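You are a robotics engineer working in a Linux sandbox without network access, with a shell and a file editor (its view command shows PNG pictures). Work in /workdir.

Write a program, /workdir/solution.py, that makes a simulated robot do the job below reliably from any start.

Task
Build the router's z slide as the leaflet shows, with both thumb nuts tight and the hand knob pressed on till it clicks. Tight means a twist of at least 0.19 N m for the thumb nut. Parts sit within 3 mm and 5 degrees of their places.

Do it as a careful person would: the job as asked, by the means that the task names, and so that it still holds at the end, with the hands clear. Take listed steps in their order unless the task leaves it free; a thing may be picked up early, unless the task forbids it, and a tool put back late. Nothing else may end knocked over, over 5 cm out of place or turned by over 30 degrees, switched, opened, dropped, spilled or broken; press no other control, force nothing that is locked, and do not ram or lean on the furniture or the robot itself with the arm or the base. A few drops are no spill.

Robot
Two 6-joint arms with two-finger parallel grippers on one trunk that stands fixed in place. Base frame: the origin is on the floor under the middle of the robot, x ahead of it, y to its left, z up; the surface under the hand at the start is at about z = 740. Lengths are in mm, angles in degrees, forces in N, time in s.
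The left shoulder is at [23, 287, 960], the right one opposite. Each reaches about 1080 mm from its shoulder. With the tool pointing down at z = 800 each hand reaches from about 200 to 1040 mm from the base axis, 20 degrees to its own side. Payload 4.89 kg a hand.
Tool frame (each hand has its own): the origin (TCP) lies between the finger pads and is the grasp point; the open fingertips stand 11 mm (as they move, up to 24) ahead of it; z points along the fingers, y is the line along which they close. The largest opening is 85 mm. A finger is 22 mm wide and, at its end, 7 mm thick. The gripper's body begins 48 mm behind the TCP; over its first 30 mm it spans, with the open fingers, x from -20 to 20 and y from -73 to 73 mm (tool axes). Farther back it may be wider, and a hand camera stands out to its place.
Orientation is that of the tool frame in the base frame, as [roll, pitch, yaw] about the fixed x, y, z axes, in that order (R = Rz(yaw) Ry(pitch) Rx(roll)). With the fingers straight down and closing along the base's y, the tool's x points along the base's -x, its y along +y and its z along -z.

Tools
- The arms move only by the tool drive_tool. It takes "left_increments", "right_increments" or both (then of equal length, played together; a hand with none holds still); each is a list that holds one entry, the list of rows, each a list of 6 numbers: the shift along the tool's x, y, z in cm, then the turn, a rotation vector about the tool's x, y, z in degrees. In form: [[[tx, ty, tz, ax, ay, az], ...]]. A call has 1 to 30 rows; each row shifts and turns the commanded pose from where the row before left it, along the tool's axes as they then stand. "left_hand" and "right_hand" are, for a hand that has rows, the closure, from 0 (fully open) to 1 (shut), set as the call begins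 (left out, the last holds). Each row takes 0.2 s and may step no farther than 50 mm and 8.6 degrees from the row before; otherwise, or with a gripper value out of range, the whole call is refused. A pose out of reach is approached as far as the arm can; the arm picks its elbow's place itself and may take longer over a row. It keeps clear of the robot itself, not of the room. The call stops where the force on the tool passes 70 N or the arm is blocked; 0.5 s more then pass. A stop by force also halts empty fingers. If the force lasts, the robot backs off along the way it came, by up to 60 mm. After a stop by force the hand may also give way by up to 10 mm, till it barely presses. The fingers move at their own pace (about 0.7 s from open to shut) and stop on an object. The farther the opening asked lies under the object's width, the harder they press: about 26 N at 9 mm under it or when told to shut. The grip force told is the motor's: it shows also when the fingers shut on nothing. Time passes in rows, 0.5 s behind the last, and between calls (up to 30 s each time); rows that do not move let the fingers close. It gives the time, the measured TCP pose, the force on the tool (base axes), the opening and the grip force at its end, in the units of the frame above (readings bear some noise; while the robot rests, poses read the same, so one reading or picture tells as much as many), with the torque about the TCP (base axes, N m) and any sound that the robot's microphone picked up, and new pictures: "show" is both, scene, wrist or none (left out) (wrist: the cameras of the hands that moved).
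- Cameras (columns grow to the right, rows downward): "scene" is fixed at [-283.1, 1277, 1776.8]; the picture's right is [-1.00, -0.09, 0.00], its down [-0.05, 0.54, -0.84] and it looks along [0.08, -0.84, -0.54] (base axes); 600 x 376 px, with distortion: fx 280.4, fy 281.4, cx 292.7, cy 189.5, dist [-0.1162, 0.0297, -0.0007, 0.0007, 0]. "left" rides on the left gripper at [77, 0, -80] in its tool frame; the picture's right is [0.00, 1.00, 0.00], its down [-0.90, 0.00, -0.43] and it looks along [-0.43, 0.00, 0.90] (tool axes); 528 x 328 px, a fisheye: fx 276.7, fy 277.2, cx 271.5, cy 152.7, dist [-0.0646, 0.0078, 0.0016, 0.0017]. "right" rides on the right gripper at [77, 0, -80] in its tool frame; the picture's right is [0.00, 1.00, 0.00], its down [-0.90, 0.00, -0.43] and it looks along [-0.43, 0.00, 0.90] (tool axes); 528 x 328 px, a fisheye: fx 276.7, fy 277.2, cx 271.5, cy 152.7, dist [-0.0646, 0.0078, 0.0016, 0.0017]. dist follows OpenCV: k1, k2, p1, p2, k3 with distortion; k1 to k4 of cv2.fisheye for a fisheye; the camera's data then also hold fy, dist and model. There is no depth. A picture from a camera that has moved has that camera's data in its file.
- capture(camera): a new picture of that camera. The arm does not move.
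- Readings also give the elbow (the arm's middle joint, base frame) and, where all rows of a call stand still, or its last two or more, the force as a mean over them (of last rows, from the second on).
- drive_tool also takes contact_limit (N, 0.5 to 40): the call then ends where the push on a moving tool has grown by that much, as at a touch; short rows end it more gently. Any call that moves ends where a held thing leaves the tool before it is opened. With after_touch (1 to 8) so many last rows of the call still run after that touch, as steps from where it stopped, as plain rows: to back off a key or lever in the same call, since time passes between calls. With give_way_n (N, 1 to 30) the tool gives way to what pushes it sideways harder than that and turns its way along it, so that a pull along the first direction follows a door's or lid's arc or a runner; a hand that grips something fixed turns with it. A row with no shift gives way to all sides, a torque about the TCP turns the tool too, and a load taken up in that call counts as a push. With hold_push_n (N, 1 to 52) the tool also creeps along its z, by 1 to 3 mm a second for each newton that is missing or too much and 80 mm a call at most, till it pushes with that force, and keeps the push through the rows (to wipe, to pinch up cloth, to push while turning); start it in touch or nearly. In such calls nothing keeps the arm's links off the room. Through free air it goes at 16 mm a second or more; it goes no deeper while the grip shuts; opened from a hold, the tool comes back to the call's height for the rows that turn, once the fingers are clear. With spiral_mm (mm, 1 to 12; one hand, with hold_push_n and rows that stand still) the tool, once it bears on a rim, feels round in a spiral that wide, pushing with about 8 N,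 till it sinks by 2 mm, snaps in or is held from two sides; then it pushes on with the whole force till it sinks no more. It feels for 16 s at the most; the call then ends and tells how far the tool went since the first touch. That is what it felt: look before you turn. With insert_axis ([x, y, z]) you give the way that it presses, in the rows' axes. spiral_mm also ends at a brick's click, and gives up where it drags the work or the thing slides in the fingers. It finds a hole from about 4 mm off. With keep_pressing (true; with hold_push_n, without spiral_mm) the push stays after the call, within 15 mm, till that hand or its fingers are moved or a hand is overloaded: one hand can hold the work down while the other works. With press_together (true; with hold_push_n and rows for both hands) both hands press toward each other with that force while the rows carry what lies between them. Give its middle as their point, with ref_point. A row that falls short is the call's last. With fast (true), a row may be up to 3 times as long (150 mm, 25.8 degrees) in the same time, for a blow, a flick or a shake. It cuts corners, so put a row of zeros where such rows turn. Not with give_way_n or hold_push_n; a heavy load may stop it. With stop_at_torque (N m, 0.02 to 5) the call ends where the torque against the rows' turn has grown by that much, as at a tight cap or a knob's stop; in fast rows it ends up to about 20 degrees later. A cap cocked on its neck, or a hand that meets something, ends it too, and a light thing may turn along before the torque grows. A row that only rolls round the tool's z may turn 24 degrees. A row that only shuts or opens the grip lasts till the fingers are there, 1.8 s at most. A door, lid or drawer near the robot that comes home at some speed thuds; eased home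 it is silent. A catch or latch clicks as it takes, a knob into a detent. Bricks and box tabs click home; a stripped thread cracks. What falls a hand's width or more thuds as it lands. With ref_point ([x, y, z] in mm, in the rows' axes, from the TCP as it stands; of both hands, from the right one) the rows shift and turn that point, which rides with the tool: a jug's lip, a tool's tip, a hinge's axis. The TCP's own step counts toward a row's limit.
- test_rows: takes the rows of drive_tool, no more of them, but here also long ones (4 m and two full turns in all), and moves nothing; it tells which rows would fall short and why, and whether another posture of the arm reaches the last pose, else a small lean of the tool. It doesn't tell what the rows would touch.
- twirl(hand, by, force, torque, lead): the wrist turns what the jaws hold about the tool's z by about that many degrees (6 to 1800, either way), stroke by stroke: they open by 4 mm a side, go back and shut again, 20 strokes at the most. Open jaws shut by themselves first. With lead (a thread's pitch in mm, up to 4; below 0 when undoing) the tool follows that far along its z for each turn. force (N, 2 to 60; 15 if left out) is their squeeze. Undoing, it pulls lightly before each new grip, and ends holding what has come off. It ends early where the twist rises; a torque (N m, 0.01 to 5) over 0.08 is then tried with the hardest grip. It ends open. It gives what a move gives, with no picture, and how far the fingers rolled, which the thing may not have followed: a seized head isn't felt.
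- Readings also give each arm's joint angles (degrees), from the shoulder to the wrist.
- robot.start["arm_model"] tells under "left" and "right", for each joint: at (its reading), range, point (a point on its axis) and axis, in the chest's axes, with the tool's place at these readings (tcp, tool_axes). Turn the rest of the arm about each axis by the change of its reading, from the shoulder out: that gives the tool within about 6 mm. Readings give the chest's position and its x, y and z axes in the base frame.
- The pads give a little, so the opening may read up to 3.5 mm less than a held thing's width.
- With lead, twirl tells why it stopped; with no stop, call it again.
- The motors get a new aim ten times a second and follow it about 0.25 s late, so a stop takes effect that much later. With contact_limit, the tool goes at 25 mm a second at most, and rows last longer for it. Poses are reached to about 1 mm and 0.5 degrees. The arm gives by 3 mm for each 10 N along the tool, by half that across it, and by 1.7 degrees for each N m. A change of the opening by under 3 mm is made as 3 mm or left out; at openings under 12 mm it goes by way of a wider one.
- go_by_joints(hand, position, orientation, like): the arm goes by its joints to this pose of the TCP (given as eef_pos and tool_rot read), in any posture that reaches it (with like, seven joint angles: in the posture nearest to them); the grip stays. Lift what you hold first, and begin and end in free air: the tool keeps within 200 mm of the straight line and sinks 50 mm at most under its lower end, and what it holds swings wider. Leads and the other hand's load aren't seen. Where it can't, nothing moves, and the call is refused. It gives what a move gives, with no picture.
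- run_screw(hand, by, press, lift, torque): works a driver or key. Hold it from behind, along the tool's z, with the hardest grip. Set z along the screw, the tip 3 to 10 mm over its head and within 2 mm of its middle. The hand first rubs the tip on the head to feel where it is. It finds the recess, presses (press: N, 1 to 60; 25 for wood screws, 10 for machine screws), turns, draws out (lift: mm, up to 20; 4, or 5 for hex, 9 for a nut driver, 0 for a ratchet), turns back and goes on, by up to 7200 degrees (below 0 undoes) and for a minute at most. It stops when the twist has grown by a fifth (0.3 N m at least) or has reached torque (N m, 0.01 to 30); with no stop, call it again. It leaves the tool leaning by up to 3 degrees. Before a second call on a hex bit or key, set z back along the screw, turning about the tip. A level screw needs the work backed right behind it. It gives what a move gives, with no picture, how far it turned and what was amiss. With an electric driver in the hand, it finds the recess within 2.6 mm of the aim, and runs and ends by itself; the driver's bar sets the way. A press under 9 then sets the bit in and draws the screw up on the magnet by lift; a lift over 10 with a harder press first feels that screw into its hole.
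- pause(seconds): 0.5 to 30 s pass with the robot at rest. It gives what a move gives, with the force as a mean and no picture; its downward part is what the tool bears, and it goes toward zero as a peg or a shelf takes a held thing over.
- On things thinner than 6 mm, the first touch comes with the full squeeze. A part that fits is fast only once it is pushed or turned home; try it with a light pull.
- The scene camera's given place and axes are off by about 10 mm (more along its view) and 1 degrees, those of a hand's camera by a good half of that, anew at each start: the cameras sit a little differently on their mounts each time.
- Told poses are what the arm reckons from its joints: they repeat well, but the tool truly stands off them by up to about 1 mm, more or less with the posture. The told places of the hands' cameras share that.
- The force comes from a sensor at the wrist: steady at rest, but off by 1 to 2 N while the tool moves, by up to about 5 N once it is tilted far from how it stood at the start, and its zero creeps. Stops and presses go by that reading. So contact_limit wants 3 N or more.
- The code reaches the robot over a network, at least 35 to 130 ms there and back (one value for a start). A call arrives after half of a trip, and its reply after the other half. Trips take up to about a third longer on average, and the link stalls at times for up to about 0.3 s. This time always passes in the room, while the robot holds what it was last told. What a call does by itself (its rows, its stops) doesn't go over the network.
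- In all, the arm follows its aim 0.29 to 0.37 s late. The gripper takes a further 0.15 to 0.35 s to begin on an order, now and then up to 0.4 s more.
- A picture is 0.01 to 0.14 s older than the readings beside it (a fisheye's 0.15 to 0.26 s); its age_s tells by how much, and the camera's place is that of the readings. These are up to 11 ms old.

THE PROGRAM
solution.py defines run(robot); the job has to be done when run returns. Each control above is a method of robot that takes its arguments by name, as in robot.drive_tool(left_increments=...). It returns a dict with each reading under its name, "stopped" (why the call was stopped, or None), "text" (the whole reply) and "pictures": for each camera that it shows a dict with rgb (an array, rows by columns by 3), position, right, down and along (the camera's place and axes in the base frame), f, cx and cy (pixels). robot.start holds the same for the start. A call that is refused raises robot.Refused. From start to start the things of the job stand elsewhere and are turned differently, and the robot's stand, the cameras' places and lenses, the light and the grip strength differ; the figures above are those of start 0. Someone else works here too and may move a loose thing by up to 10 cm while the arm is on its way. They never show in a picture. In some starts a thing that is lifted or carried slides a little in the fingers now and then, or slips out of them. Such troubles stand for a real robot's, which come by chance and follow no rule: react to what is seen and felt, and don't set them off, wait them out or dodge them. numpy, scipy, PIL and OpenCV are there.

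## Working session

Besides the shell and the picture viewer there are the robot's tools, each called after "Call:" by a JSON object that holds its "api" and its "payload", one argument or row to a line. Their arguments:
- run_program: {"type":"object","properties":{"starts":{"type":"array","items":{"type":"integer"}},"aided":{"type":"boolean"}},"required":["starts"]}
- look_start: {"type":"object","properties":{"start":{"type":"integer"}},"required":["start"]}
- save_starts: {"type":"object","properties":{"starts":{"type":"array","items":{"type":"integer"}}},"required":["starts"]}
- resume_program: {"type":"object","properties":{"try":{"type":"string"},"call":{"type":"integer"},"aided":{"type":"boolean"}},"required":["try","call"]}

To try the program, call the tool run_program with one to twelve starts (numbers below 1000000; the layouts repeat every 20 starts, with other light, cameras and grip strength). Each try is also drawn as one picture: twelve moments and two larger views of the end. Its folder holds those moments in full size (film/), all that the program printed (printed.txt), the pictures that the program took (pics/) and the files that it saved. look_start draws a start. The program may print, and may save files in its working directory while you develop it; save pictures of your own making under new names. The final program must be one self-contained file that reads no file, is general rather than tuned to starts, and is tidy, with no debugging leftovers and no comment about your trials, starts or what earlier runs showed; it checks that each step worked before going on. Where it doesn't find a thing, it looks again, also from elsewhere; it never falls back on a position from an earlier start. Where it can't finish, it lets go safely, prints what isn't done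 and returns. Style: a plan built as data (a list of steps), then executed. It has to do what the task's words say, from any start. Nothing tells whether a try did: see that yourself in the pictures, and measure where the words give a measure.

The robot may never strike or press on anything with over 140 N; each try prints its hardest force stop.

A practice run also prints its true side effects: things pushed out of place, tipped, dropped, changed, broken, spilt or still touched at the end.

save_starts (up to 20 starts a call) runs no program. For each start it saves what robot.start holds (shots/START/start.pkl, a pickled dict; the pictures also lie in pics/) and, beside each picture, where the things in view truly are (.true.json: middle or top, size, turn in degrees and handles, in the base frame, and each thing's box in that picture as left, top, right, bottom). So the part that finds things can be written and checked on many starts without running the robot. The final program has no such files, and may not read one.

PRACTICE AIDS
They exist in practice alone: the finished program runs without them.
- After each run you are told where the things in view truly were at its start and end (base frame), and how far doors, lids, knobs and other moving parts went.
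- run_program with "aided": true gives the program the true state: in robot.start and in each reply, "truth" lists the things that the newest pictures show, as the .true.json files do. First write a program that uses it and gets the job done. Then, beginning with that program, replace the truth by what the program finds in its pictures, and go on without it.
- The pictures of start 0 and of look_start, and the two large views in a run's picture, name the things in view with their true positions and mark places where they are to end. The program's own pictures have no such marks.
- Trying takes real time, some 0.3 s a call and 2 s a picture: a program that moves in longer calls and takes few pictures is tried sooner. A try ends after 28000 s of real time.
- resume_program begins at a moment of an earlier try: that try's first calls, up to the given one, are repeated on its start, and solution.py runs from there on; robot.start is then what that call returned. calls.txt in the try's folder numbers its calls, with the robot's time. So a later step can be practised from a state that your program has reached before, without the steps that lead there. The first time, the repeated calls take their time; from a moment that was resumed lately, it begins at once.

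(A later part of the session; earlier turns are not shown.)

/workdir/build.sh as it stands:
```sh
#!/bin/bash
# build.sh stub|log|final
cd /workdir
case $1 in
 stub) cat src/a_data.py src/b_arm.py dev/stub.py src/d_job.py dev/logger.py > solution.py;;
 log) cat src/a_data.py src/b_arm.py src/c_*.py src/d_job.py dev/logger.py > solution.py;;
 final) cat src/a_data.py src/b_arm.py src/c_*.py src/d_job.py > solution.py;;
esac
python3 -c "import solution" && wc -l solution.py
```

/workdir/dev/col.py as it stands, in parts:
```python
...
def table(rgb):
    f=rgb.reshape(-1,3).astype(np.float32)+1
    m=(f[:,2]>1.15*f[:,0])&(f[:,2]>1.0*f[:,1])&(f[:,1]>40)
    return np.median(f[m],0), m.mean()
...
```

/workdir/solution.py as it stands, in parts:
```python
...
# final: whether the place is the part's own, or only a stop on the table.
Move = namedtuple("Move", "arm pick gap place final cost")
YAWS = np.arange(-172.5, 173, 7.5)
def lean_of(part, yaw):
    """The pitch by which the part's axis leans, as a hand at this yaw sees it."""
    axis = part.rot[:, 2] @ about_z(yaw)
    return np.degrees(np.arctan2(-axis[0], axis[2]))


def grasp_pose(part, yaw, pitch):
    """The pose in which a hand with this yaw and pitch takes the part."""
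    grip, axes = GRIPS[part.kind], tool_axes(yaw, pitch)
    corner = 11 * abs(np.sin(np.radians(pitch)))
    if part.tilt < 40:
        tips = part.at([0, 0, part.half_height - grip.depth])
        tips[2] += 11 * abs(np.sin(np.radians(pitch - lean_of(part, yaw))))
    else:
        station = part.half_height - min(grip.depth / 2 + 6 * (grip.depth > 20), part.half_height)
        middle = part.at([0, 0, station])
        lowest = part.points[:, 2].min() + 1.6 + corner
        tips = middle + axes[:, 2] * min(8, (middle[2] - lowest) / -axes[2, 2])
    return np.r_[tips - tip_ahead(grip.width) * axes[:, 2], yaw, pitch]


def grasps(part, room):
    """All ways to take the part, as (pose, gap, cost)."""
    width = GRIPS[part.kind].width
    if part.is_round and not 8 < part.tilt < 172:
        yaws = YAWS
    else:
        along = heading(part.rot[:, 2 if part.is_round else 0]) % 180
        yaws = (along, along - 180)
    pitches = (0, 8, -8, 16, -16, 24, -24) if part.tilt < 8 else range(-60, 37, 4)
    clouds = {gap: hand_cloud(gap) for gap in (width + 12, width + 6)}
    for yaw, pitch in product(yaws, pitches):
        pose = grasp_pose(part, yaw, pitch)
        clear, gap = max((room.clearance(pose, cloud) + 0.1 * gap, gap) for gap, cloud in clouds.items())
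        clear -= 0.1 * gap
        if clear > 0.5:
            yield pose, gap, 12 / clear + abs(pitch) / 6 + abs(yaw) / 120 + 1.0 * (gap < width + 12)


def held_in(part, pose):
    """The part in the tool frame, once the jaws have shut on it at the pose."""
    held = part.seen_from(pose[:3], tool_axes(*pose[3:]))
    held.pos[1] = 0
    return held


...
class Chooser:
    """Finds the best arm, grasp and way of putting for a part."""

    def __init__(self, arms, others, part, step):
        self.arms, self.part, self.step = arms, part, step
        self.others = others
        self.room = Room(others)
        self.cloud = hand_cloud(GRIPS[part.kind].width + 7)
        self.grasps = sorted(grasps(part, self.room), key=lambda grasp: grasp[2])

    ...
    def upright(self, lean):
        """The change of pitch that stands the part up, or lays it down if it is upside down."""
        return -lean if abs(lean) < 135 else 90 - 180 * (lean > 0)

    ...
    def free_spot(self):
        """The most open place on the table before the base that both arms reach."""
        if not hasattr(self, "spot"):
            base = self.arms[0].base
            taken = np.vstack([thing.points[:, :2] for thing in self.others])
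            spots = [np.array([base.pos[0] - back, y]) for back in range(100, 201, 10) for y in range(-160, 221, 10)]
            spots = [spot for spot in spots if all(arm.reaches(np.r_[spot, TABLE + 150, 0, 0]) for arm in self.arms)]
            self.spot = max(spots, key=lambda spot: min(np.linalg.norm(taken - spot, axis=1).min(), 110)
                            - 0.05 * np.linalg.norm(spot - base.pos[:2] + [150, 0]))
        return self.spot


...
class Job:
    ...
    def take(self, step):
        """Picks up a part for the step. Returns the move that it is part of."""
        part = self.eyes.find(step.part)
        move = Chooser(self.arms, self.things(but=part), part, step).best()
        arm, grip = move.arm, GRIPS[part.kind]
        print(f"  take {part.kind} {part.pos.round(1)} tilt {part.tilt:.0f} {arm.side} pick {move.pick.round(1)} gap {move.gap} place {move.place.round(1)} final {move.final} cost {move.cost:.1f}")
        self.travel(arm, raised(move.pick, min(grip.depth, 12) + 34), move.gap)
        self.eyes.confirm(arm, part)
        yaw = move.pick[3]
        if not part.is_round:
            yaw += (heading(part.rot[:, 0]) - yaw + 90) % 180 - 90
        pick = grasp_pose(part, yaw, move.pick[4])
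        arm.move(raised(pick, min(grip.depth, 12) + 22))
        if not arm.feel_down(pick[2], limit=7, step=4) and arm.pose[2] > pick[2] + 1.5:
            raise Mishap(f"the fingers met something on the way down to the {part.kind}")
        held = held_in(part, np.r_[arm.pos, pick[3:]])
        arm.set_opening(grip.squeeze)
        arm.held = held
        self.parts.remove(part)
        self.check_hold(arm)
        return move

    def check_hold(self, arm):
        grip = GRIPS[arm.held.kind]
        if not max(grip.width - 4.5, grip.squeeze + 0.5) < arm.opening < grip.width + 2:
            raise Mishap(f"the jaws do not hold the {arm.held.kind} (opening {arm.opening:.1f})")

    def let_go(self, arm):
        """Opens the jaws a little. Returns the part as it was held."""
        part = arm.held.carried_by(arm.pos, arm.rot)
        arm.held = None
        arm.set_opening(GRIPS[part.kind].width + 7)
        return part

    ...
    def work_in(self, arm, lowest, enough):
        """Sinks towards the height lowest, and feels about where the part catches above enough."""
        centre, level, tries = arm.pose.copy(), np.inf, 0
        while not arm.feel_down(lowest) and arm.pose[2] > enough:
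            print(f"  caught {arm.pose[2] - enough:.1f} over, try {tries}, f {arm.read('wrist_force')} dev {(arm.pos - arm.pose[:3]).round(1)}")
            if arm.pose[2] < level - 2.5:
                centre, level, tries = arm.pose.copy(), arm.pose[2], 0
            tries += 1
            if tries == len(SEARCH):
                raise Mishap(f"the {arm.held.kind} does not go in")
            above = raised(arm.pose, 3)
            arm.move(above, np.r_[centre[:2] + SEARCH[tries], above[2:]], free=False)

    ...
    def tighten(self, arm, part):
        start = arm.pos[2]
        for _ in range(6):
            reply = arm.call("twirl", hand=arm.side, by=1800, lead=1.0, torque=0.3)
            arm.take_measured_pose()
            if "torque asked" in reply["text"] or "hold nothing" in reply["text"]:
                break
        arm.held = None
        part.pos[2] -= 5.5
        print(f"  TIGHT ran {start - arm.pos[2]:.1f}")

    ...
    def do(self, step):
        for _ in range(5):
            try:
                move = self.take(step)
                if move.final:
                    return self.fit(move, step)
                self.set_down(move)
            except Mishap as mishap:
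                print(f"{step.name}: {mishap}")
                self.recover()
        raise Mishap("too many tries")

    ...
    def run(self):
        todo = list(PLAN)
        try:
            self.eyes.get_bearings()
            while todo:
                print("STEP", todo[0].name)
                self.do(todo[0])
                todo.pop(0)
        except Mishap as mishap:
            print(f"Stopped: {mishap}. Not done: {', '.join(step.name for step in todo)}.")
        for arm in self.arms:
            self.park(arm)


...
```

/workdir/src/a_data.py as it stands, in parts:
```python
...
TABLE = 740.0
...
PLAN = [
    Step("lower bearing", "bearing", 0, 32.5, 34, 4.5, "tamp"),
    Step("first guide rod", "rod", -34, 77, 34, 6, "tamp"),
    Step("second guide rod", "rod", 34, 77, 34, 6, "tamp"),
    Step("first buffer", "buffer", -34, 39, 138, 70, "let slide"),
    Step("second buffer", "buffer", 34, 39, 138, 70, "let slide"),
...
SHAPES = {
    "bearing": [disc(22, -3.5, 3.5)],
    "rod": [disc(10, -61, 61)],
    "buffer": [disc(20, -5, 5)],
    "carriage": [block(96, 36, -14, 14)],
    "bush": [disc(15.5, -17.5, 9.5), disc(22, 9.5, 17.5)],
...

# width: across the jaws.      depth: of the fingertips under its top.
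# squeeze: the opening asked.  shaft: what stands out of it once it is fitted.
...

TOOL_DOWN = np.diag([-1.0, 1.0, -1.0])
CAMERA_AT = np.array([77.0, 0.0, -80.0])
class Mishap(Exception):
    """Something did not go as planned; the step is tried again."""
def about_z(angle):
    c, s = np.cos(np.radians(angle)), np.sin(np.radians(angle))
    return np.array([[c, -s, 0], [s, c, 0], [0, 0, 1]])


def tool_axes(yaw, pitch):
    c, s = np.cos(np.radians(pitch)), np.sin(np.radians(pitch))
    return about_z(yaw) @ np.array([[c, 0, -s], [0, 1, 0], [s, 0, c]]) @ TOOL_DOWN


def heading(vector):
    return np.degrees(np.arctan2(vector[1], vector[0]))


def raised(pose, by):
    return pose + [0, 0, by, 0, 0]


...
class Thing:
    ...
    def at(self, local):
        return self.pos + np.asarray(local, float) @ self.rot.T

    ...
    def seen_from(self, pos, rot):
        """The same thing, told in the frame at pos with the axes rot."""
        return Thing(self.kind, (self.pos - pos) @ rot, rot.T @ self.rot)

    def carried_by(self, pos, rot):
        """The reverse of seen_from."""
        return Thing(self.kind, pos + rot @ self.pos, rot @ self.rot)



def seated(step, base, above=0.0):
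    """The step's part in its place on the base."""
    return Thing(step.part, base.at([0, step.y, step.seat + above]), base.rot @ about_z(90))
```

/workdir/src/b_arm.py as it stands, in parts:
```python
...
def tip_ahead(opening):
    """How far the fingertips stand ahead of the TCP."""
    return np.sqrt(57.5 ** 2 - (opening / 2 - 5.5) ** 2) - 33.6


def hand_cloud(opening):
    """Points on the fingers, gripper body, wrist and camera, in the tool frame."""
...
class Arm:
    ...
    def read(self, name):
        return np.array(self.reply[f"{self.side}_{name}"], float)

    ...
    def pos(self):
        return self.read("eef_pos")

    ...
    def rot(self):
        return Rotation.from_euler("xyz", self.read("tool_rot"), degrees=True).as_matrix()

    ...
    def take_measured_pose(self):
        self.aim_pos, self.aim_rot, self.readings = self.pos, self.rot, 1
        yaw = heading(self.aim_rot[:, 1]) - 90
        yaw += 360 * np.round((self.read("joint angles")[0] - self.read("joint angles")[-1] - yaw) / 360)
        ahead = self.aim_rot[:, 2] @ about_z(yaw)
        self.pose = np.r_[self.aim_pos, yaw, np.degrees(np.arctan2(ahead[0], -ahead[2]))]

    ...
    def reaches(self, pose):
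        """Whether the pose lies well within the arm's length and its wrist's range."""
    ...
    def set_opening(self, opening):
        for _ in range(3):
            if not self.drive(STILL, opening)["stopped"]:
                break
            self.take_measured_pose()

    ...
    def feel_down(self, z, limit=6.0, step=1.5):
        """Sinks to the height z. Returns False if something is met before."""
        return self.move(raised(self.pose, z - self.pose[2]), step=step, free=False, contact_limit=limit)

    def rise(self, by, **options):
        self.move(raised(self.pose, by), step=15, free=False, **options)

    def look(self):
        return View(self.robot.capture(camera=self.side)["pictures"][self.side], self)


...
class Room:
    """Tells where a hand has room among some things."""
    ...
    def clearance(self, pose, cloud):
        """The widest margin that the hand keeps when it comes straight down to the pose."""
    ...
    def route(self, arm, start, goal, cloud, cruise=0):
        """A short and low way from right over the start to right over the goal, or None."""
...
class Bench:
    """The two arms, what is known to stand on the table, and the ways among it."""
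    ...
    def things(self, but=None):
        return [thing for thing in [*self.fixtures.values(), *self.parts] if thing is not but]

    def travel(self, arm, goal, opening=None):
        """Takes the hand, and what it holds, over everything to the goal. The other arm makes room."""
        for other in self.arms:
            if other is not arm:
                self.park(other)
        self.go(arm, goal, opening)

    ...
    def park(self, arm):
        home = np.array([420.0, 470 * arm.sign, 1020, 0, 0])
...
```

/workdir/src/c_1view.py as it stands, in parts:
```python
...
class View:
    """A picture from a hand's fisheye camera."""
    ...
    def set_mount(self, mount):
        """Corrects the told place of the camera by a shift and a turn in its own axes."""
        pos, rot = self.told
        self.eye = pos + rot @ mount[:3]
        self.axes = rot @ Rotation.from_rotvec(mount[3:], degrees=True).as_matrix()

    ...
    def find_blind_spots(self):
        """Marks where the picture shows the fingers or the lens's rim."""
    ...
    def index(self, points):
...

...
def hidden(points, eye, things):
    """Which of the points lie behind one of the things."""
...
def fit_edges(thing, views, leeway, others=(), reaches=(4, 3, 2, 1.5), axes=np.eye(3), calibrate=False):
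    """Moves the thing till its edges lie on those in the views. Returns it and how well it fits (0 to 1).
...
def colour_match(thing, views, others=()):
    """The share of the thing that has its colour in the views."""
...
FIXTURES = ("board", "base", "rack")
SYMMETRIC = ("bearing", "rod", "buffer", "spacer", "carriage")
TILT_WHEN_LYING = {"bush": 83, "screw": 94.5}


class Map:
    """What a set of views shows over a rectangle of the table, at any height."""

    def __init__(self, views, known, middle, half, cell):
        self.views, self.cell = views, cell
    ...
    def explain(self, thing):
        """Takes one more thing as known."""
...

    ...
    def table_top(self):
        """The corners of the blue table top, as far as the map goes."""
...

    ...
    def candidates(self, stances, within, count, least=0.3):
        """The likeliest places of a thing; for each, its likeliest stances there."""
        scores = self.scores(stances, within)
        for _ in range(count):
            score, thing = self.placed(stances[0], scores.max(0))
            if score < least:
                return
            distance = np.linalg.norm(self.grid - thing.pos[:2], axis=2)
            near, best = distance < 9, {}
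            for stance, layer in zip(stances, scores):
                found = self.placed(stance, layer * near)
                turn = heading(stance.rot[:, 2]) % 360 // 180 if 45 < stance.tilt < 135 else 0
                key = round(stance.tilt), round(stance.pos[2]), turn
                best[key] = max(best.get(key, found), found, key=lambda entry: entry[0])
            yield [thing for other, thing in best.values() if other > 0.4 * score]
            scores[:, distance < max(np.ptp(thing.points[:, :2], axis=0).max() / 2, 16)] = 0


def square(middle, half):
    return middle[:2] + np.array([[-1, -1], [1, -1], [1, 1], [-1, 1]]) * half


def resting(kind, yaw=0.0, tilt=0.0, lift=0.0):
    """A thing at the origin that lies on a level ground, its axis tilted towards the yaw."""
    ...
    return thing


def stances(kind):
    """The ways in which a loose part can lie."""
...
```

```bash
cd /workdir && python3 - <<'E'
s=open('src/b_arm.py').read()
s=s.replace('''        yaw += 360 * np.round((self.read("joint angles")[0] - self.read("joint angles")[-1] - yaw) / 360)
''','''        shoulder, *_, wrist = self.read("joint angles")
        yaw += 360 * np.round((wrist - shoulder - yaw) / 360)
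''')
open('src/b_arm.py','w').write(s)
s=open('src/c_1view.py').read()
s=s.replace("near, best = distance < 9, {}","near, best = distance < 20, {}")
open('src/c_1view.py','w').write(s)
E
cat > src/c_2find.py <<'E'


def in_rack(kind, rack, y):
    return Thing(kind, rack.at([0, y, HEIGHT_IN_RACK[kind]]), np.eye(3))


def near(thing, others):
    return [other for other in others if np.linalg.norm((other.pos - thing.pos)[:2]) < 260]


def best_views(thing, views, others, count):
    """Those of the views that show the thing best."""
    points = thing.points[::7]

    def worth(view):
        seen = ~view.blind[view.index(points)] & ~hidden(points, view.eye, others)
        return seen.mean() / np.linalg.norm(view.eye - thing.pos) ** 2

    return sorted(views, key=worth)[-count:]


def spin_of(thing):
    """The leeway of a thing's turn about the vertical, where that shows at all."""
    return 0 if thing.is_round and not 8 < thing.tilt < 172 else 15


def settle(guess, views, others, thorough=False):
    """Fits a part to the views, first as it would rest on a level ground, then as it may lean."""
    others = near(guess, others)
    views = best_views(guess, views, others, 4)
    thing, quality = fit_edges(guess, views, [4, 4, 0.1, 0, 0, spin_of(guess)], others, (6, 4, 3, 2, 1.5))
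    starts = [thing] if guess.kind in ("bearing", "rod", "screw") or quality < 0.5 else []
    if thorough and guess.kind == "bearing" and guess.tilt < 1:
        starts += [Thing("bearing", thing.pos, resting("bearing", yaw, 20).rot) for yaw in range(0, 360, 60)]
    to_beat = quality + (0.06 if guess.kind == "bearing" else 0.01)
    for start in starts:
        leaning, better = fit_edges(start, views, [2, 2, 2, 8, 8, spin_of(guess)], others, (3, 3, 2, 2, 1.5, 1.5))
        if better > to_beat:
            thing, quality, to_beat = leaning, better, better
    return Sighting(quality * colour_match(thing, views, others), thing)


def best_of(sightings):
    return max(sightings, key=lambda sighting: sighting.merit, default=Sighting(0.0, None))


def look_pose(target, distance, yaw, slant):
    """The pose of a hand whose camera looks at the target, slanted from the vertical."""
    axes = tool_axes(yaw, slant - 25.5)
    return np.r_[target - axes @ (CAMERA_AT + distance * np.array([-0.43, 0, 0.903])), yaw, slant - 25.5]


# ---------------------------------------------------------------- looking

# Where the left hand looks (the right one mirrors it): x, y and z from the base; distance, yaw, slant.
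TOUR = [(-140, 240, 0, 310, 0, 5), (90, 270, 0, 330, 0, 22), (90, 40, 0, 310, -45, 22), (-110, 0, 0, 300, 0, 10)]
CALIBRATION = [(0, 0, 50, 215, yaw, 22) for yaw in (60, 0, -60)]
SEARCH_ORDER = ("screw", "rod", "carriage", "bridge", "knob", "bush", "nut", "bearing", "spacer", "buffer")


class Eyes:
    """Takes pictures with the hands' cameras, and keeps the bench's list of things true to them."""

    def __init__(self, bench):
        self.bench = bench
        self.table = None
        self.doubtful = []
        self.surveys = 0

    def look_at(self, arm, target, distance, yaw, slant):
        """A list with a view of the target, from as near to the wished place as the arm gets."""
        room, cloud = Room(self.bench.things()), hand_cloud(85)
        changes = sorted(product((0, 30, 60, 100, 150), range(0, 41, 5), (1, 0.6, 0.3, 0)),
                         key=lambda change: change[0] / 4 + change[1] + abs(yaw) * (1 - change[2]) / 2)
        poses = (look_pose(target, distance + farther, yaw * share, slant + flatter) for farther, flatter, share in changes)
        poses = (pose for pose in poses if arm.reaches(pose) and room.floor(pose, cloud, 14) + 14 < pose[2])
        for _, pose in zip(range(4), poses):
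            if room.route(arm, arm.pose, pose, cloud) is not None:
                self.bench.travel(arm, pose, 85)
                return [arm.look()]
        return []

    def look_round(self, arm, stops, shift=(0, 0, 0), turn=0):
        base = self.bench.fixtures["base"]
        return [view for x, y, z, distance, yaw, slant in stops
                for view in self.look_at(arm, base.at([x, y * arm.sign, z]) + shift, distance, yaw * arm.sign + turn, slant)]

    def arm_for(self, place):
        """The arm that is best placed to look there."""
        return min(self.bench.arms, key=lambda arm: abs(place[1] - 420 * arm.sign) - 100 * (arm.pose[0] != 420))

    # -- the first look

    def get_bearings(self, pictures):
        """Finds the fixtures, learns how the cameras sit on the hands, and finds the parts."""
        bench = self.bench
        views = [View(pictures[arm.side], arm) for arm in bench.arms]
        for x, y in ((540, 150), (680, 220), (440, 300)):
            for arm in bench.arms:
                bench.travel(arm, np.array([x, y * arm.sign, 1090, 0, 0.0]), 85)
                views.append(arm.look())
            if self.find_fixtures(views):
                break
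        else:
            raise Mishap("the base, the rack, the pegboard and the leaflet were not all found")
        bench.parts = [in_rack("screw", bench.fixtures["rack"], y) for y in RACK_HOLES]
        views = [view for arm in bench.arms for view in self.calibrate(arm)]
        bench.fixtures["base"] = Thing("base", np.mean([arm.base.pos for arm in bench.arms], 0), bench.arms[0].base.rot)
        self.find_fixtures(views, {"base": bench.fixtures["base"]})
        self.sort_out(views)

    def find_fixtures(self, views, known=None):
        """Returns whether all of them were found."""
        fixtures = dict(known or {})
        for kind in (*FIXTURES, "leaflet"):
            if kind not in fixtures:
                within = square(fixtures["base"].pos, 290) if "base" in fixtures else square([750, 0], 450)
                plan = Map(views, list(fixtures.values()), within.mean(0), np.ptp(within, axis=0) / 2 + 150, 4)
                yaws = range(-39, 40, 3) if kind == "leaflet" else range(-88, 90, 4)
                score, fixtures[kind] = plan.best([resting(kind, yaw) for yaw in yaws], within)
                if score < 0.28:
                    return False
                if known and kind != "leaflet":
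                    fixtures[kind], _ = fit_edges(fixtures[kind], views, [5, 5, 0, 0, 0, 4], (), (6, 4, 3, 2))
        self.bench.fixtures = fixtures
        return True

    def calibrate(self, arm):
        """Fits the camera's mount and the base's place, as this arm reckons it, to views from all sides."""
        views = self.look_round(arm, TOUR)
        for turn in (0, 20, -20):
            views += self.look_round(arm, CALIBRATION, turn=turn)
            base = self.bench.fixtures["base"]
            plan = Map(views[-4:], [], base.pos[:2], (120, 170), 2)
            _, base = plan.best([resting("base", heading(base.rot[:, 0]) + yaw) for yaw in range(-10, 11, 2)], square(base.pos, 40))
            arm.base, quality = fit_edges(base, views[2:], [15, 15, 0, 0, 0, 4], (), (12, 12, 8, 8, 5, 5, 3, 2, 1.5), calibrate=True)
            if quality > 0.55:
                arm.mount = views[-1].mount
                for view in views:
                    view.set_mount(arm.mount)
                    view.find_blind_spots()
                return views
        raise Mishap(f"the {arm.side} camera does not show the base as it should be")

    # -- loose parts

    def survey(self):
        """Looks over the whole table again, each time from other places."""
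        self.surveys += 1
        shift, turn = about_z(140 * self.surveys) @ [40, 0, 0], (0, 25, -25)[self.surveys % 3]
        arms = sorted(self.bench.arms, key=lambda arm: arm.pose[0] == 420)
        self.sort_out([view for arm in arms for view in self.look_round(arm, TOUR, shift, turn)])

    def sort_out(self, views):
        """Replaces the list of loose parts by what the views show."""
        bench = self.bench
        bench.parts, self.doubtful = [part for part in bench.parts if part.fitted], []
        loose = Counter(step.part for step in PLAN) - Counter(part.kind for part in bench.parts)
        plan = Map(views, bench.things(), bench.fixtures["base"].at([20, 60, 0])[:2], (320, 520), 2)
        if self.table is None:
            self.table = plan.table_top()
        for kind in filter(loose.get, SEARCH_ORDER):
            places = list(plan.candidates(stances(kind), self.table, loose[kind] + 2))
            places += [[in_rack(kind, bench.fixtures["rack"], y)] for y in RACK_HOLES if kind in HEIGHT_IN_RACK]
            sightings = [best_of(settle(guess, views, bench.things()) for guess in guesses) for guesses in places]
            for merit, part in sorted(sightings, key=lambda sighting: -sighting.merit):
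                if merit < 0.12 or any(np.linalg.norm(part.pos - other.pos) < 12 for other in bench.parts):
                    continue
                if merit > 0.3 and loose[kind]:
                    loose[kind] -= 1
                    bench.parts.append(part)
                    plan.explain(part)
                else:
                    self.doubtful.append(part)

    def each(self, kind):
        """Yields the loose parts of a kind, each after a close look at it."""
        base = self.bench.fixtures["base"]
        leads = sorted(self.bench.parts, key=lambda part: np.linalg.norm(part.pos - base.pos)) + self.doubtful
        for lead in [part for part in leads if part.kind == kind and not part.fitted]:
            merit, part = self.examine(lead)
            (self.doubtful if lead in self.doubtful else self.bench.parts).remove(lead)
            if merit > 0.36:
                self.bench.parts.append(part)
                yield part

    def examine(self, lead):
        """Looks at a supposed part from three sides."""
        arm, others = self.arm_for(lead.pos), self.bench.things(but=lead)
        distance = 150 + np.ptp(lead.points, axis=0).max() / 2
        views = [view for yaw, slant in ((50, 28), (0, 8), (-50, 28))
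                 for view in self.look_at(arm, lead.pos, distance, yaw, slant)]
        guesses = [lead]
        if views and not (lead.kind in HEIGHT_IN_RACK and lead.tilt < 20):
            half = np.ptp(lead.points, axis=0).max() / 2 + 45
            plan = Map(views, others, lead.pos[:2], (half, half), 1)
            guesses += sum(plan.candidates(stances(lead.kind), square(lead.pos, 18), 1, least=0.15), [])
        return best_of(settle(guess, views, others, thorough=True) for guess in guesses if views)

    def confirm(self, arm, part):
        """Looks at the part from just over it, and corrects its place for this arm."""
        views, others = [arm.look()], near(part, self.bench.things(but=part))
        seen, quality = fit_edges(part, views, [2, 2, 0, 0, 0, spin_of(part) / 10], others, (7, 5, 3, 2, 1.5))
        if quality * colour_match(seen, views, others) < 0.25 or np.linalg.norm(seen.pos - part.pos) > 5:
            raise Mishap(f"the {part.kind} is no longer where it was")
        part.pos, part.rot = seen.pos, seen.rot

    # -- parts in the hand and in their places

    def check_held(self, arm):
        """Looks how the part sits in the jaws. One picture hardly tells how far it is, so that counts only after a slide."""
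        views, part, tool = [arm.look()], arm.held.carried_by(arm.pos, arm.rot), arm.rot
        ray = (part.pos - views[0].eye) / np.linalg.norm(part.pos - views[0].eye)
        across = np.cross(tool[:, 1], ray)
        seen, quality = fit_edges(part, views, [1, 0.3, 0, 0, 0.5, 0], (), (4, 3, 2, 1.5), np.c_[across, np.cross(ray, across), ray])
        to_beat = quality + (0.12 if np.linalg.norm(seen.pos - part.pos) < 1.5 else 0)
        for x, z in [*product((-8, -4, 0, 4, 8), (-4, 0, 4, 8)), (0, 14), (0, 20), (0, 26)]:
            start = Thing(part.kind, part.pos + tool @ [x, 0, z], part.rot)
            slid, better = fit_edges(start, views, [2, 0.3, 2, 0, 2, 0], (), (5, 4, 3, 2, 1.5), tool)
            if better > to_beat and abs((slid.pos - part.pos) @ across) > 1.5:
                seen, quality, to_beat = slid, better, better
        if quality * colour_match(seen, views) > 0.2:
            arm.held = seen.seen_from(arm.pos, tool)

    def over_seat(self, step):
        """The step's part, if it is seen in its place or on the way down to it."""
        arm = self.arm_for(seated(step, self.bench.fixtures["base"]).pos)
        seat, views = seated(step, arm.base), []
        others = near(seat, self.bench.things())
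        for yaw, slant in ((20, 45), (-20, 45), (0, 30)):
            self.bench.parts.append(seat)
            views += self.look_at(arm, seat.pos, 200, yaw, slant)
            self.bench.parts.remove(seat)
            merit, part = Sighting(0, None)
            for above in np.arange(-6 * (step.then == "tighten"), step.mouth + seat.half_height - step.seat + 2, 3):
                guess = seated(step, arm.base, above)
                if views and colour_match(guess, views, others) > 0.4:
                    seen, quality = fit_edges(guess, views, [1, 1, 1.5, 0, 0, spin_of(guess) / 10], others, (4, 3, 2, 1.5))
                    merit, part = best_of([Sighting(merit, part), Sighting(quality * colour_match(seen, views, others), seen)])
            if merit > 0.4:
                return part
        return None

E
python3 - <<'E'
s=open('/workdir/src/c_1view.py').read()
s=s.replace('''TILT_WHEN_LYING = {"bush": 83, "screw": 94.5}
''','''TILT_WHEN_LYING = {"bush": 83, "screw": 94.5}
RACK_HOLES = (-55, 0, 55)
HEIGHT_IN_RACK = {"rod": 69, "screw": 76}

# merit: how well the thing's edges and colours agree with the pictures, from 0 to 1.
Sighting = namedtuple("Sighting", "merit thing")
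''').replace('''        pos, rot = self.told
        self.eye = pos''','''        pos, rot = self.told
        self.mount = mount
        self.eye = pos''').replace("    return middle[:2] + np.array(","    return np.asarray(middle)[:2] + np.array(")
open('/workdir/src/c_1view.py','w').write(s)
E
cat > src/d_job.py <<'E'

# ---------------------------------------------------------------- choosing how to move a part

# pick, place: poses of the hand.      gap: opening of the jaws on the way to the part.
# final: whether the place is the part's own, or only a stop on the way.
Move = namedtuple("Move", "arm pick gap place final cost")
YAWS = np.arange(-172.5, 173, 7.5)


def lean_of(part, yaw):
    """The pitch by which the part's axis leans, as a hand at this yaw sees it."""
    axis = part.rot[:, 2] @ about_z(yaw)
    return np.degrees(np.arctan2(-axis[0], axis[2]))


def grasp_pose(part, yaw, pitch):
    """The pose in which a hand with this yaw and pitch takes the part."""
    grip, axes = GRIPS[part.kind], tool_axes(yaw, pitch)
    if not 40 < part.tilt < 140:
        up = part.rot[:, 2] * np.sign(part.rot[2, 2])
        tips = part.pos + up * (part.half_height - grip.depth)
        tips[2] += 11 * abs(np.sin(np.radians(pitch - lean_of(part, yaw))))
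    else:
        middle = part.at([0, 0, part.half_height - grip.station])
        lowest = part.points[:, 2].min() + 1.2 + 11 * abs(np.sin(np.radians(pitch)))
        tips = middle + axes[:, 2] * min(6, (middle[2] - lowest) / -axes[2, 2])
    return np.r_[tips - tip_ahead(grip.width) * axes[:, 2], yaw, pitch]


def grasps(part, room):
    """All ways to take the part, as (pose, gap, cost)."""
    width = GRIPS[part.kind].width
    if spin_of(part):
        along = heading(part.rot[:, 2 if part.is_round else 0]) % 180
        yaws = (along, along - 180)
    else:
        yaws = YAWS
    pitches = (0, 8, -8, 16, -16, 24, -24) if part.tilt < 8 else range(-60, 37, 4)
    clouds = {gap: hand_cloud(gap) for gap in (width + 12, width + 6)}
    for yaw, pitch in product(yaws, pitches):
        pose = grasp_pose(part, yaw, pitch)
        clear, gap = max((room.clearance(pose, cloud), gap) for gap, cloud in clouds.items())
        if clear:
            askew = abs(pitch - lean_of(part, yaw)) if part.tilt < 40 else 0
            yield pose, gap, 12 / clear + askew / GRIPS[part.kind].depth * 2 + abs(yaw) / 120 + (gap < width + 12)


def held_in(part, pose):
    """The part in the tool frame, once the jaws have shut on it at the pose."""
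    held = part.seen_from(pose[:3], tool_axes(*pose[3:]))
    held.pos[1] = 0
    square_up = np.cross(held.rot[:, 2], [0, 1, 0]) * -held.rot[1, 2]
    held.rot = Rotation.from_rotvec(square_up).as_matrix() @ held.rot
    return held


def pose_to_put(held, middle, yaw, pitch):
    return np.r_[middle - tool_axes(yaw, pitch) @ held.pos, yaw, pitch]


def approach_of(step):
    """How far over its seat the part's lower end is level with what it meets first."""
    return step.mouth + max(solid.high for solid in SHAPES[step.part]) - step.seat


def hover_over(pick, kind):
    return raised(pick, min(GRIPS[kind].depth, 12) + 30)


class Chooser:
    """Finds the best arm, grasp and way of putting for a part."""

    def __init__(self, bench, part, step, failed):
        self.arms, self.part, self.step, self.failed = bench.arms, part, step, failed
        self.others = bench.things(but=part)
        self.room = Room(self.others)
        self.cloud = hand_cloud(GRIPS[part.kind].width + 7)
        self.grasps = list(grasps(part, self.room))
        self.spot = self.free_spot()

    def best(self):
        """Straight to its place if that can be done, else stood up on the table, else only shifted."""
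        part = self.part
        ways = [(self.put_in_place, self.upright)] if part.tilt < 40 or part.kind in HEIGHT_IN_RACK else []
        if part.kind not in HEIGHT_IN_RACK:
            ways.append((self.put_on_table, self.upright))
        ways.append((self.put_on_table, lambda lean: 0))
        for put, turn in ways:
            moves = sorted(self.moves(put, turn), key=lambda move: move.cost)
            for move in moves[:5] + moves[5::len(moves) // 12 + 1]:
                if self.has_ways(move):
                    return move
        return None

    def moves(self, put, turn):
        part, places = self.part, {}
        for arm, (pick, gap, cost) in product(self.arms, self.grasps):
            if not (arm.reaches(pick) and arm.reaches(hover_over(pick, part.kind))):
                continue
            pitch = pick[4] + turn(lean_of(part, pick[3]))
            key = arm.side, pick[4], round(pitch)
            if key not in places and -62 < pitch < 38:
                places[key] = list(put(arm, held_in(part, pick), pitch))
            cost += abs(part.pos[1] - 250 * arm.sign) / 400 + abs(pitch) / 6
            cost += 4 * sum(np.abs(pick - pose).max() < 20 for pose in self.failed)
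            for place, more in places.get(key, []):
                yield Move(arm, pick, gap, place, put == self.put_in_place, cost + more + abs(place[3] - pick[3]) / 150)

    def has_ways(self, move):
        """Whether the hand can get to the part, and on with it."""
        arm, empty = move.arm, hand_cloud(85)
        if Room([*self.others, self.part]).route(arm, arm.pose, hover_over(move.pick, self.part.kind), empty) is None:
            return False
        laden = np.vstack([self.cloud, held_in(self.part, move.pick).points])
        over = raised(move.place, approach_of(self.step) + 12 if move.final else 20)
        return self.room.route(arm, move.pick, over, laden) is not None

    @staticmethod
    def upright(lean):
        """The change of pitch that stands the part up, or lays it down if it is upside down."""
        return -lean if abs(lean) < 135 else 90

    def put_in_place(self, arm, held, pitch):
        step = self.step
        if step.then == "tighten" and abs(pitch) > 3:
            return
        for yaw in YAWS if held.is_round else heading(arm.base.rot[:, 0]) + np.array([-90, 90]):
            pose = pose_to_put(held, seated(step, arm.base).pos, yaw, pitch)
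            short = max(self.room.floor(pose, self.cloud) - pose[2], 0)
            if short <= step.slack + 0.5 and arm.reaches(raised(pose, approach_of(step) + 25)):
                yield pose, short / 8 + 12 / max(self.room.clearance(raised(pose, short), self.cloud), 1)

    def put_on_table(self, arm, held, pitch):
        for yaw in YAWS[1::3] if held.is_round else (-90, 0, 90):
            turned = held.carried_by(0, tool_axes(yaw, pitch))
            pose = pose_to_put(held, np.r_[self.spot, TABLE + turned.pos[2] - turned.points[:, 2].min()], yaw, pitch)
            short = max(self.room.floor(pose, self.cloud) - pose[2], 0)
            if short < 8 and arm.reaches(pose) and arm.reaches(raised(pose, 50)):
                yield pose, short / 2 + 12 / max(self.room.clearance(raised(pose, short), self.cloud), 1) + abs(yaw) / 120

    def free_spot(self):
        """The most open place on the table before the base that both arms reach."""
        base = self.arms[0].base
        taken = np.vstack([thing.points[:, :2] for thing in self.others])
        spots = [np.array([base.pos[0] - back, y]) for back in range(100, 201, 10) for y in range(-160, 221, 10)]
        spots = [spot for spot in spots if all(arm.reaches(np.r_[spot, TABLE + 120, 0, 0]) for arm in self.arms)]
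        return max(spots, key=lambda spot: min(np.linalg.norm(taken - spot, axis=1).min(), 110)
                   - 0.05 * np.linalg.norm(spot - base.pos[:2] + [150, 0]))


# ---------------------------------------------------------------- doing the job

# Where a part that catches on a rim is tried next, along the tool's x and y.
PECKS = sorted([(x + y % 2 / 2, 0.87 * y) for x, y in product(range(-7, 8), range(-2, 3))
                if np.hypot((x + y % 2 / 2) / 3, y) < 2.25], key=lambda peck: np.hypot(peck[0] / 1.3, peck[1]))


class Job:
    def __init__(self, robot):
        self.robot = robot
        self.bench = Bench(robot)
        self.eyes = Eyes(self.bench)
        self.failed_picks = []
        self.last_move = None

    # -- taking a part

    def choose(self, step):
        """Finds a part for the step, and the move that brings it on."""
        for _ in range(3):
            for part in self.eyes.each(step.part):
                move = Chooser(self.bench, part, step, self.failed_picks).best()
                if move:
                    return part, move
            self.eyes.survey()
        raise Mishap(f"no {step.part} was found that a hand can take")

    def take(self, part, move):
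        arm, grip = move.arm, GRIPS[part.kind]
        self.bench.travel(arm, hover_over(move.pick, part.kind), move.gap)
        self.eyes.confirm(arm, part)
        yaw = move.pick[3]
        if spin_of(part):
            yaw += (heading(part.rot[:, 2 if part.is_round else 0]) - yaw + 90) % 180 - 90
        pick = grasp_pose(part, yaw, move.pick[4])
        self.last_move = move._replace(pick=pick)
        self.failed_picks.append(pick)
        arm.move(raised(hover_over(pick, part.kind), -8))
        if not arm.feel_down(pick[2], limit=7, step=4) and arm.pose[2] > pick[2] + 1.5:
            raise Mishap(f"the fingers met something on the way down to the {part.kind}")
        held = held_in(part, np.r_[arm.pose[:2], arm.pos[2], pick[3:]])
        arm.set_opening(grip.squeeze)
        arm.held = held
        self.bench.parts.remove(part)
        self.check_hold(arm)
        self.failed_picks.pop()

    @staticmethod
    def holds(arm):
        grip = GRIPS[arm.held.kind]
        return max(grip.width - 4.5, grip.squeeze + 0.5) < arm.opening < grip.width + 2

    def check_hold(self, arm):
        if not self.holds(arm):
            raise Mishap(f"the jaws do not hold the {arm.held.kind}")

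    @staticmethod
    def let_go(arm):
        """Opens the jaws a little. Returns the part as it was held."""
        part, arm.held = arm.held.carried_by(arm.pos, arm.rot), None
        arm.set_opening(GRIPS[part.kind].width + 7)
        return part

    def set_down(self, arm, place):
        self.bench.travel(arm, raised(place, 20))
        self.check_hold(arm)
        floor = Room(self.bench.things()).floor(place, hand_cloud(arm.opening))
        arm.feel_down(max(place[2] - 6, floor), limit=4)
        self.bench.parts.append(self.let_go(arm))
        arm.rise(30)

    # -- fitting a part

    def bring(self, step):
        """Brings a part to the step's place, if need be with stops on the table. Returns the arm that is there."""
        for _ in range(5):
            part, move = self.choose(step)
            self.take(part, move)
            if move.final:
                self.put_in(move.arm, step, *move.place[3:])
                return move.arm
            self.set_down(move.arm, move.place)
        raise Mishap(f"the {step.part} could not be brought into a good place to take it")

    def put_in(self, arm, step, yaw, pitch):
        seat = seated(step, arm.base).pos
        self.bench.travel(arm, raised(pose_to_put(arm.held, seat, yaw, pitch), approach_of(step) + 14))
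        self.check_hold(arm)
        self.eyes.check_held(arm)
        if step.then != "tighten" and arm.held.half_height > 10:
            pitch -= lean_of(arm.held.carried_by(0, tool_axes(yaw, pitch)), yaw)
        goal = pose_to_put(arm.held, seat, yaw, pitch)
        arm.move(raised(goal, approach_of(step) + 5))
        floor = Room(self.bench.things()).floor(goal, hand_cloud(GRIPS[step.part].width + 7))
        if not self.work_in(arm, max(goal[2] - 3, floor), goal[2] + step.slack + 1):
            if arm.pose[2] > goal[2] + approach_of(step) - 8:
                raise Mishap(f"the {step.part} does not go in")
        self.let_go(arm)

    @staticmethod
    def work_in(arm, lowest, enough):
        """Sinks towards the height lowest, and feels about where the part catches above enough."""
        centre, level, tries = arm.pose, np.inf, 0
        while not arm.feel_down(lowest) and arm.pose[2] > enough:
            if arm.pose[2] < level - 2.5:
                centre, level, tries = arm.pose, arm.pose[2], 0
            tries += 1
            if tries == len(PECKS):
                return False
            above = raised(arm.pose, 3)
            aside = 1.15 * about_z(arm.pose[3])[:2, :2] @ PECKS[tries]
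            arm.move(above, np.r_[centre[:2] + aside, above[2:]], free=False)
        return True

    def reach_for(self, step, part):
        """Brings an open hand to a part that is in its place already. Returns its arm."""
        room, gap = Room(self.bench.things()), GRIPS[part.kind].width + 7
        poses = [(arm, grasp_pose(part, yaw, 0)) for arm in self.bench.arms for yaw in (YAWS if part.is_round else (-90, 90))]
        poses = [(arm, pose) for arm, pose in poses if arm.reaches(raised(pose, approach_of(step) + 25))]
        if not poses:
            raise Mishap(f"no hand reaches the {step.part}")
        arm, pose = max(poses, key=lambda entry: room.clearance(raised(entry[1], step.slack + 1), hand_cloud(gap)))
        self.bench.parts.append(part)
        try:
            self.bench.travel(arm, raised(pose, approach_of(step) + 25), gap)
        finally:
            self.bench.parts.remove(part)
        arm.feel_down(max(pose[2], room.floor(pose, hand_cloud(gap))), step=4)
        return arm

    def press(self, arm, part, force):
        """Presses on the part with the fingertips. Returns how far it stands proud."""
        shaft = GRIPS[part.kind].shaft
        opening = shaft + 4 if shaft else 0
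        yaw, pitch = arm.pose[3:]
        tips = part.at([0, 0, part.half_height + 11 * abs(np.sin(np.radians(pitch)))])
        touch = np.r_[tips - tip_ahead(opening) * tool_axes(yaw, pitch)[:, 2], yaw, pitch]
        arm.rise(max(GRIPS[part.kind].depth + 5, touch[2] + 10 - arm.pose[2]))
        arm.move(np.r_[touch[:2], arm.pose[2:]], opening=opening)
        arm.set_opening(opening)
        arm.feel_down(touch[2] - 2.5 - 0.4 * force, limit=force, step=1)
        proud = arm.pos[2] - touch[2]
        arm.rise(10)
        return proud

    def tamp(self, arm, part):
        for force in (6, 14):
            proud = self.press(arm, part, force)
            if abs(proud) < 2.3:
                return
        raise Mishap(f"the {part.kind} is felt {proud:.0f} mm over its seat")

    def click(self, arm, part):
        arm.heard = ""
        for force in (30, 40):
            proud = self.press(arm, part, force)
            if "snap" in arm.heard or "click" in arm.heard:
                return
        raise Mishap(f"the {part.kind} does not click, {proud:.0f} mm over its seat")

    def tighten(self, arm, part):
        yaw = arm.pose[3]
        for _ in range(6):
            text = arm.call("twirl", hand=arm.side, by=1800, lead=1.0, torque=0.3)["text"]
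            arm.take_measured_pose()
            if "torque asked" in text or "hold nothing" in text:
                break
        arm.rise(20)
        arm.move(np.r_[arm.pose[:3], yaw, 0])
        if "torque asked" not in text:
            raise Mishap(f"the {part.kind} does not get tight")
        part.pos[2] -= NUT_RUN
        self.tamp(arm, part)

    # -- the steps

    def do(self, step):
        """Does one step. After a mishap it looks at how things stand, and goes on from there."""
        arm = None
        for attempt in range(8):
            try:
                if attempt:
                    arm = self.resume(step)
                arm = arm or self.bring(step)
                part = seated(step, arm.base)
                if step.then != "let slide":
                    {"tamp": self.tamp, "tighten": self.tighten, "click": self.click}[step.then](arm, part)
                seen = self.eyes.over_seat(step)
                if seen is None or abs(seen.pos[2] - part.pos[2]) > 3:
                    raise Mishap(f"the {step.part} is not seen in its place")
                part.fitted = True
                self.bench.parts.append(part)
                return
            except Mishap as mishap:
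                print(f"{step.name}: {mishap}")
                self.free_hands()
        raise Mishap("too many tries")

    def resume(self, step):
        """Returns an arm at the step's part if that is in its place; else it takes stock of the loose parts."""
        part = self.eyes.over_seat(step)
        if part and part.pos[2] < TABLE + step.seat + 2.5:
            return self.reach_for(step, part)
        if part:
            self.bench.parts = [other for other in self.bench.parts if other.fitted or other.kind != part.kind] + [part]
        else:
            self.eyes.survey()
        return None

    def free_hands(self):
        """Puts what is still held back where it came from, and lifts the hands off."""
        for arm in self.bench.arms:
            if arm.held and self.holds(arm):
                try:
                    self.set_down(arm, self.last_move.pick)
                except Mishap as mishap:
                    print(f"Putting back: {mishap}")
            if arm.held:
                self.let_go(arm)

    def run(self):
        todo = list(PLAN)
        try:
            self.eyes.get_bearings(self.robot.start["pictures"])
            while todo:
                self.do(todo[0])
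                todo.pop(0)
        except Mishap as mishap:
            print(f"Stopped: {mishap}. Not done: {', '.join(step.name for step in todo)}.")
        for arm in self.bench.arms:
            try:
                self.bench.park(arm)
            except Mishap as mishap:
                print(f"The {arm.side} hand is not clear: {mishap}.")
        if not todo:
            print("The z slide is built.")


def run(robot):
    Job(robot).run()
E
python3 - <<'E'
s=open('/workdir/src/a_data.py').read()
a=s.index('# width: across the jaws.'); b=s.index('TOOL_DOWN')
s=s[:a]+'''# width: across the jaws.      depth: of the fingertips under its top as it stands.
# station: how far from its top it is taken as it lies.
# squeeze: the opening asked.  shaft: what stands out of it once it is fitted.
Grip = namedtuple("Grip", "width depth station squeeze shaft")
GRIPS = {
    "bearing": Grip(22, 5.2, 3, 0, 8),
    "rod": Grip(10, 30, 35, 0, 0),
    "buffer": Grip(20, 7.5, 4, 16.5, 10),
    "carriage": Grip(36, 12, 14, 0, 0),
    "bush": Grip(22, 8, 4, 0, 10),
    "screw": Grip(8, 34, 40, 0, 0),
    "bridge": Grip(40, 11, 7, 0, 8),
    "nut": Grip(26, 10.5, 5, 0, 6),
    "spacer": Grip(16, 7, 4, 0, 8),
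    "knob": Grip(38, 13, 7, 0, 0),
}
NUT_RUN = 6.0

'''+s[b:]
open('/workdir/src/a_data.py','w').write(s)
E
cat > dev/logger.py <<'E'


class _Log:
    def __init__(s, robot):
        s._r = robot; s.start = robot.start; s.Refused = robot.Refused; s._f = open('log.txt', 'w'); s._n = 0; s._truth = None
    def __getattr__(s, name):
        def call(**kw):
            import pickle, sys
            r = getattr(s._r, name)(**kw); s._n += 1; s._truth = r.get('truth') or s._truth
            side = 'left' if 'left_increments' in kw or kw.get('hand') == 'left' or kw.get('camera') == 'left' else 'right'
            a = {k: v for k, v in kw.items() if not k.endswith('increments') and k not in ('hand', 'camera') and v is not None}
            if side + '_increments' in kw:
                rows = np.array(kw[side + '_increments'][0]); a['d'] = (rows[:, :3].sum(0) * 10).round(1).tolist(); a['n'] = len(rows)
            x = [x for x in r['text'].split('\n') if not x.startswith(('left_', 'right_', 'chest', 'clock')) and 'joints allow' not in x]
            x = ' '.join(x).replace("the force on the tool changed by as much as was asked; the commanded pose now lies on the row's line, as far along as the tool got", 'TOUCH')
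            g = lambda k: r.get(side + '_' + k)
            aa = ' '.join(f"{k.replace(side + '_', '')}={round(v, 2) if isinstance(v, float) else v}" for k, v in a.items())
            stack = []; f = sys._getframe(1)
            while f: stack.append(f.f_code.co_name); f = f.f_back
            stack = [n for n in stack if not n.startswith('<')]
            for c, p in r.get('pictures', {}).items():
                job = globals().get('_job'); arm = job and job.bench.arms[c == 'right']
                st = job and dict(held=arm.held and (arm.held.kind, arm.held.pos, arm.held.rot), mount=arm.mount, base=arm.base and (arm.base.pos, arm.base.rot), things=[(t.kind, t.pos, t.rot, t.fitted) for t in job.bench.things()], step=globals().get('_step'))
                p = dict(p, rgb=cv2.imencode('.png', p['rgb'])[1])
                pickle.dump(dict(pic=p, side=c, truth=r.get('truth'), state=st, by=stack[1:7], read={k: v for k, v in (arm.reply if arm else r).items() if k not in ('pictures', 'text', 'truth', 'arm_model')}), open(f'p{s._n}.pkl', 'wb'))
            tr = ''
            if r.get('truth') and g('eef_pos'):
                t = min(r['truth'], key=lambda t: np.linalg.norm(np.array(t['centre']) - g('eef_pos') + [0, 0, 24]))
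                if np.linalg.norm(np.array(t['centre']) - g('eef_pos')) < 90: tr = f" [{t['name'].split()[-1]} {[int(v) for v in t['centre']]} {t.get('yaw', 0):.0f}/{t.get('tilt')}]"
            if name == 'capture': s._f.write(f"{s._n} {side[0]} PIC {' '.join(stack[1:4])}\n")
            else: s._f.write(f"{s._n} {side[0]} {name[:5]} {aa} -> t={r.get('clock')} p={g('eef_pos')} r={g('tool_rot')} f={g('wrist_force')} w={g('grip_width')} g={g('grasp_force')}{tr} {x}\n".replace(', ', ','))
            s._f.flush()
            return r
        return call


def _spy(log):
    names = {'ball bearing': 'bearing', 'guide rod': 'rod', 'rubber buffer': 'buffer', 'flanged bush': 'bush', 'lead screw': 'screw', 'top bridge': 'bridge', 'thumb nut': 'nut', 'hand knob': 'knob'}
    def err(t):
        if t is None: return 'None'
        L = [x for x in log._truth or [] if names.get(x['name'], x['name']) == t.kind]
        s = f"{t.kind} {t.pos.round(1)} T{t.tilt:.0f}"
        if not L: return s
        x = min(L, key=lambda x: np.linalg.norm(x['centre'] - t.pos))
        return s + f"/{x['tilt']} err {(t.pos - x['centre']).round(1)}"
    def wrap(cls, name, after, before=None):
        old = getattr(cls, name)
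        def new(*a, **k):
            b = before(*a, **k) if before else None
            r = old(*a, **k); m = after(r, b, *a, **k)
            if m: print('  ' + m)
            return r
        setattr(cls, name, new)
    oldfit = fit_edges; last = {}
    def fit(*a, **k):
        last['q'] = r = oldfit(*a, **k); return r
    globals()['fit_edges'] = fit
    oldbest = best_of
    def best(*a):
        last['m'] = r = oldbest(*a); return r
    globals()['best_of'] = best
    def step(s, st): globals()['_step'] = tuple(st); print('STEP', st.name); last['m'] = Sighting(0, None)
    wrap(Job, 'do', lambda *a: '', step)
    wrap(Eyes, 'calibrate', lambda r, b, s, arm: f"ok CAL {arm.side} {arm.mount.round(1)} base {arm.base.pos.round(1)} q {last['q'][1]:.2f}")
    wrap(Eyes, 'sort_out', lambda r, b, s, v: f"ok SURVEY {len(s.bench.parts)} parts: " + ' '.join(f"{p.kind}{p.pos.round().astype(int).tolist()}T{p.tilt:.0f}".replace(' ', '') for p in s.bench.parts if not p.fitted) + ' doubt ' + ' '.join(p.kind for p in s.doubtful) + (f"\n  MISSING {15 - len(s.bench.parts)}" if len(s.bench.parts) != 15 else ''))
    wrap(Eyes, 'examine', lambda r, b, s, lead: f"{'ok ' if r.merit > .45 else ''}EXAM {r.merit:.2f} {err(r.thing)}")
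    wrap(Eyes, 'confirm', lambda r, b, s, arm, part: f"ok CONF q {last['q'][1]:.2f} shift {(part.pos - b).round(1)} {err(part)}", lambda s, arm, part: part.pos.copy())
    wrap(Eyes, 'check_held', lambda r, b, s, arm: f"{'ok ' if np.linalg.norm(arm.held.pos - b) < 1.6 else ''}HELD {(arm.held.pos - b).round(1)} {err(arm.held.carried_by(arm.pos, arm.rot))}", lambda s, arm: arm.held.pos.copy())
    wrap(Eyes, 'over_seat', lambda r, b, s, st: f"{'ok ' if r else ''}SEAT {last['m'].merit:.2f} dz {last['m'].thing and round(last['m'].thing.pos[2] - TABLE - st.seat, 1)} {err(r)}")
    wrap(Chooser, 'best', lambda m, b, s: f"{'ok ' if m.final else ''}MOVE {m.arm.side} pick {m.pick.round(1)} gap {m.gap} place {m.place.round(1)} final {m.final} cost {m.cost:.1f}" if m else 'NO MOVE')
    wrap(Job, 'press', lambda r, b, s, arm, part, f: f"{'ok ' if abs(r) < 1.8 else ''}PRESS {part.kind} {r:.1f}")
    oldw = Job.work_in
    def work(arm, lowest, enough):
        n = log._n; r = oldw(arm, lowest, enough); n = (log._n - n) // 2
        print(f"  {'ok ' if n < 3 else ''}WORK {r} pecks {n} left {arm.pose[2] - enough:.1f}"); return r
    Job.work_in = staticmethod(work)


def run(robot):
    import builtins, traceback
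    log = _Log(robot); old = builtins.print
    def both(*a, **k):
        old(*a, file=log._f); log._f.flush()
    globals()['print'] = both
    np.set_printoptions(suppress=True, precision=1, linewidth=200)
    try:
        _spy(log)
        globals()['_job'] = Job(log); globals().get('_main', Job.run)(_job)
    except Exception:
        both(traceback.format_exc()); old(traceback.format_exc()[-150:])
    finally:
        log._f.close()
E
cat > sm.sh <<'E'
#!/bin/bash
# summary of the logs of a run number
for d in /workdir/runs/$1*; do echo "== $(basename $d) $(grep -o ' t=[0-9]*' $d/log.txt | tail -1) calls $(grep -c '^[0-9]' $d/log.txt)"; awk '/^[0-9]/{n=$1; next} /^STEP/{s=$2 " " $3 " " $4; next} !/^  ok/{print n, (s?"["s"]":""), $0; s=""}' $d/log.txt | tr -s ' ' | cut -c1-${2:-150} | head -${3:-22}; done
E
./build.sh log
```

```text
1551 solution.py
```

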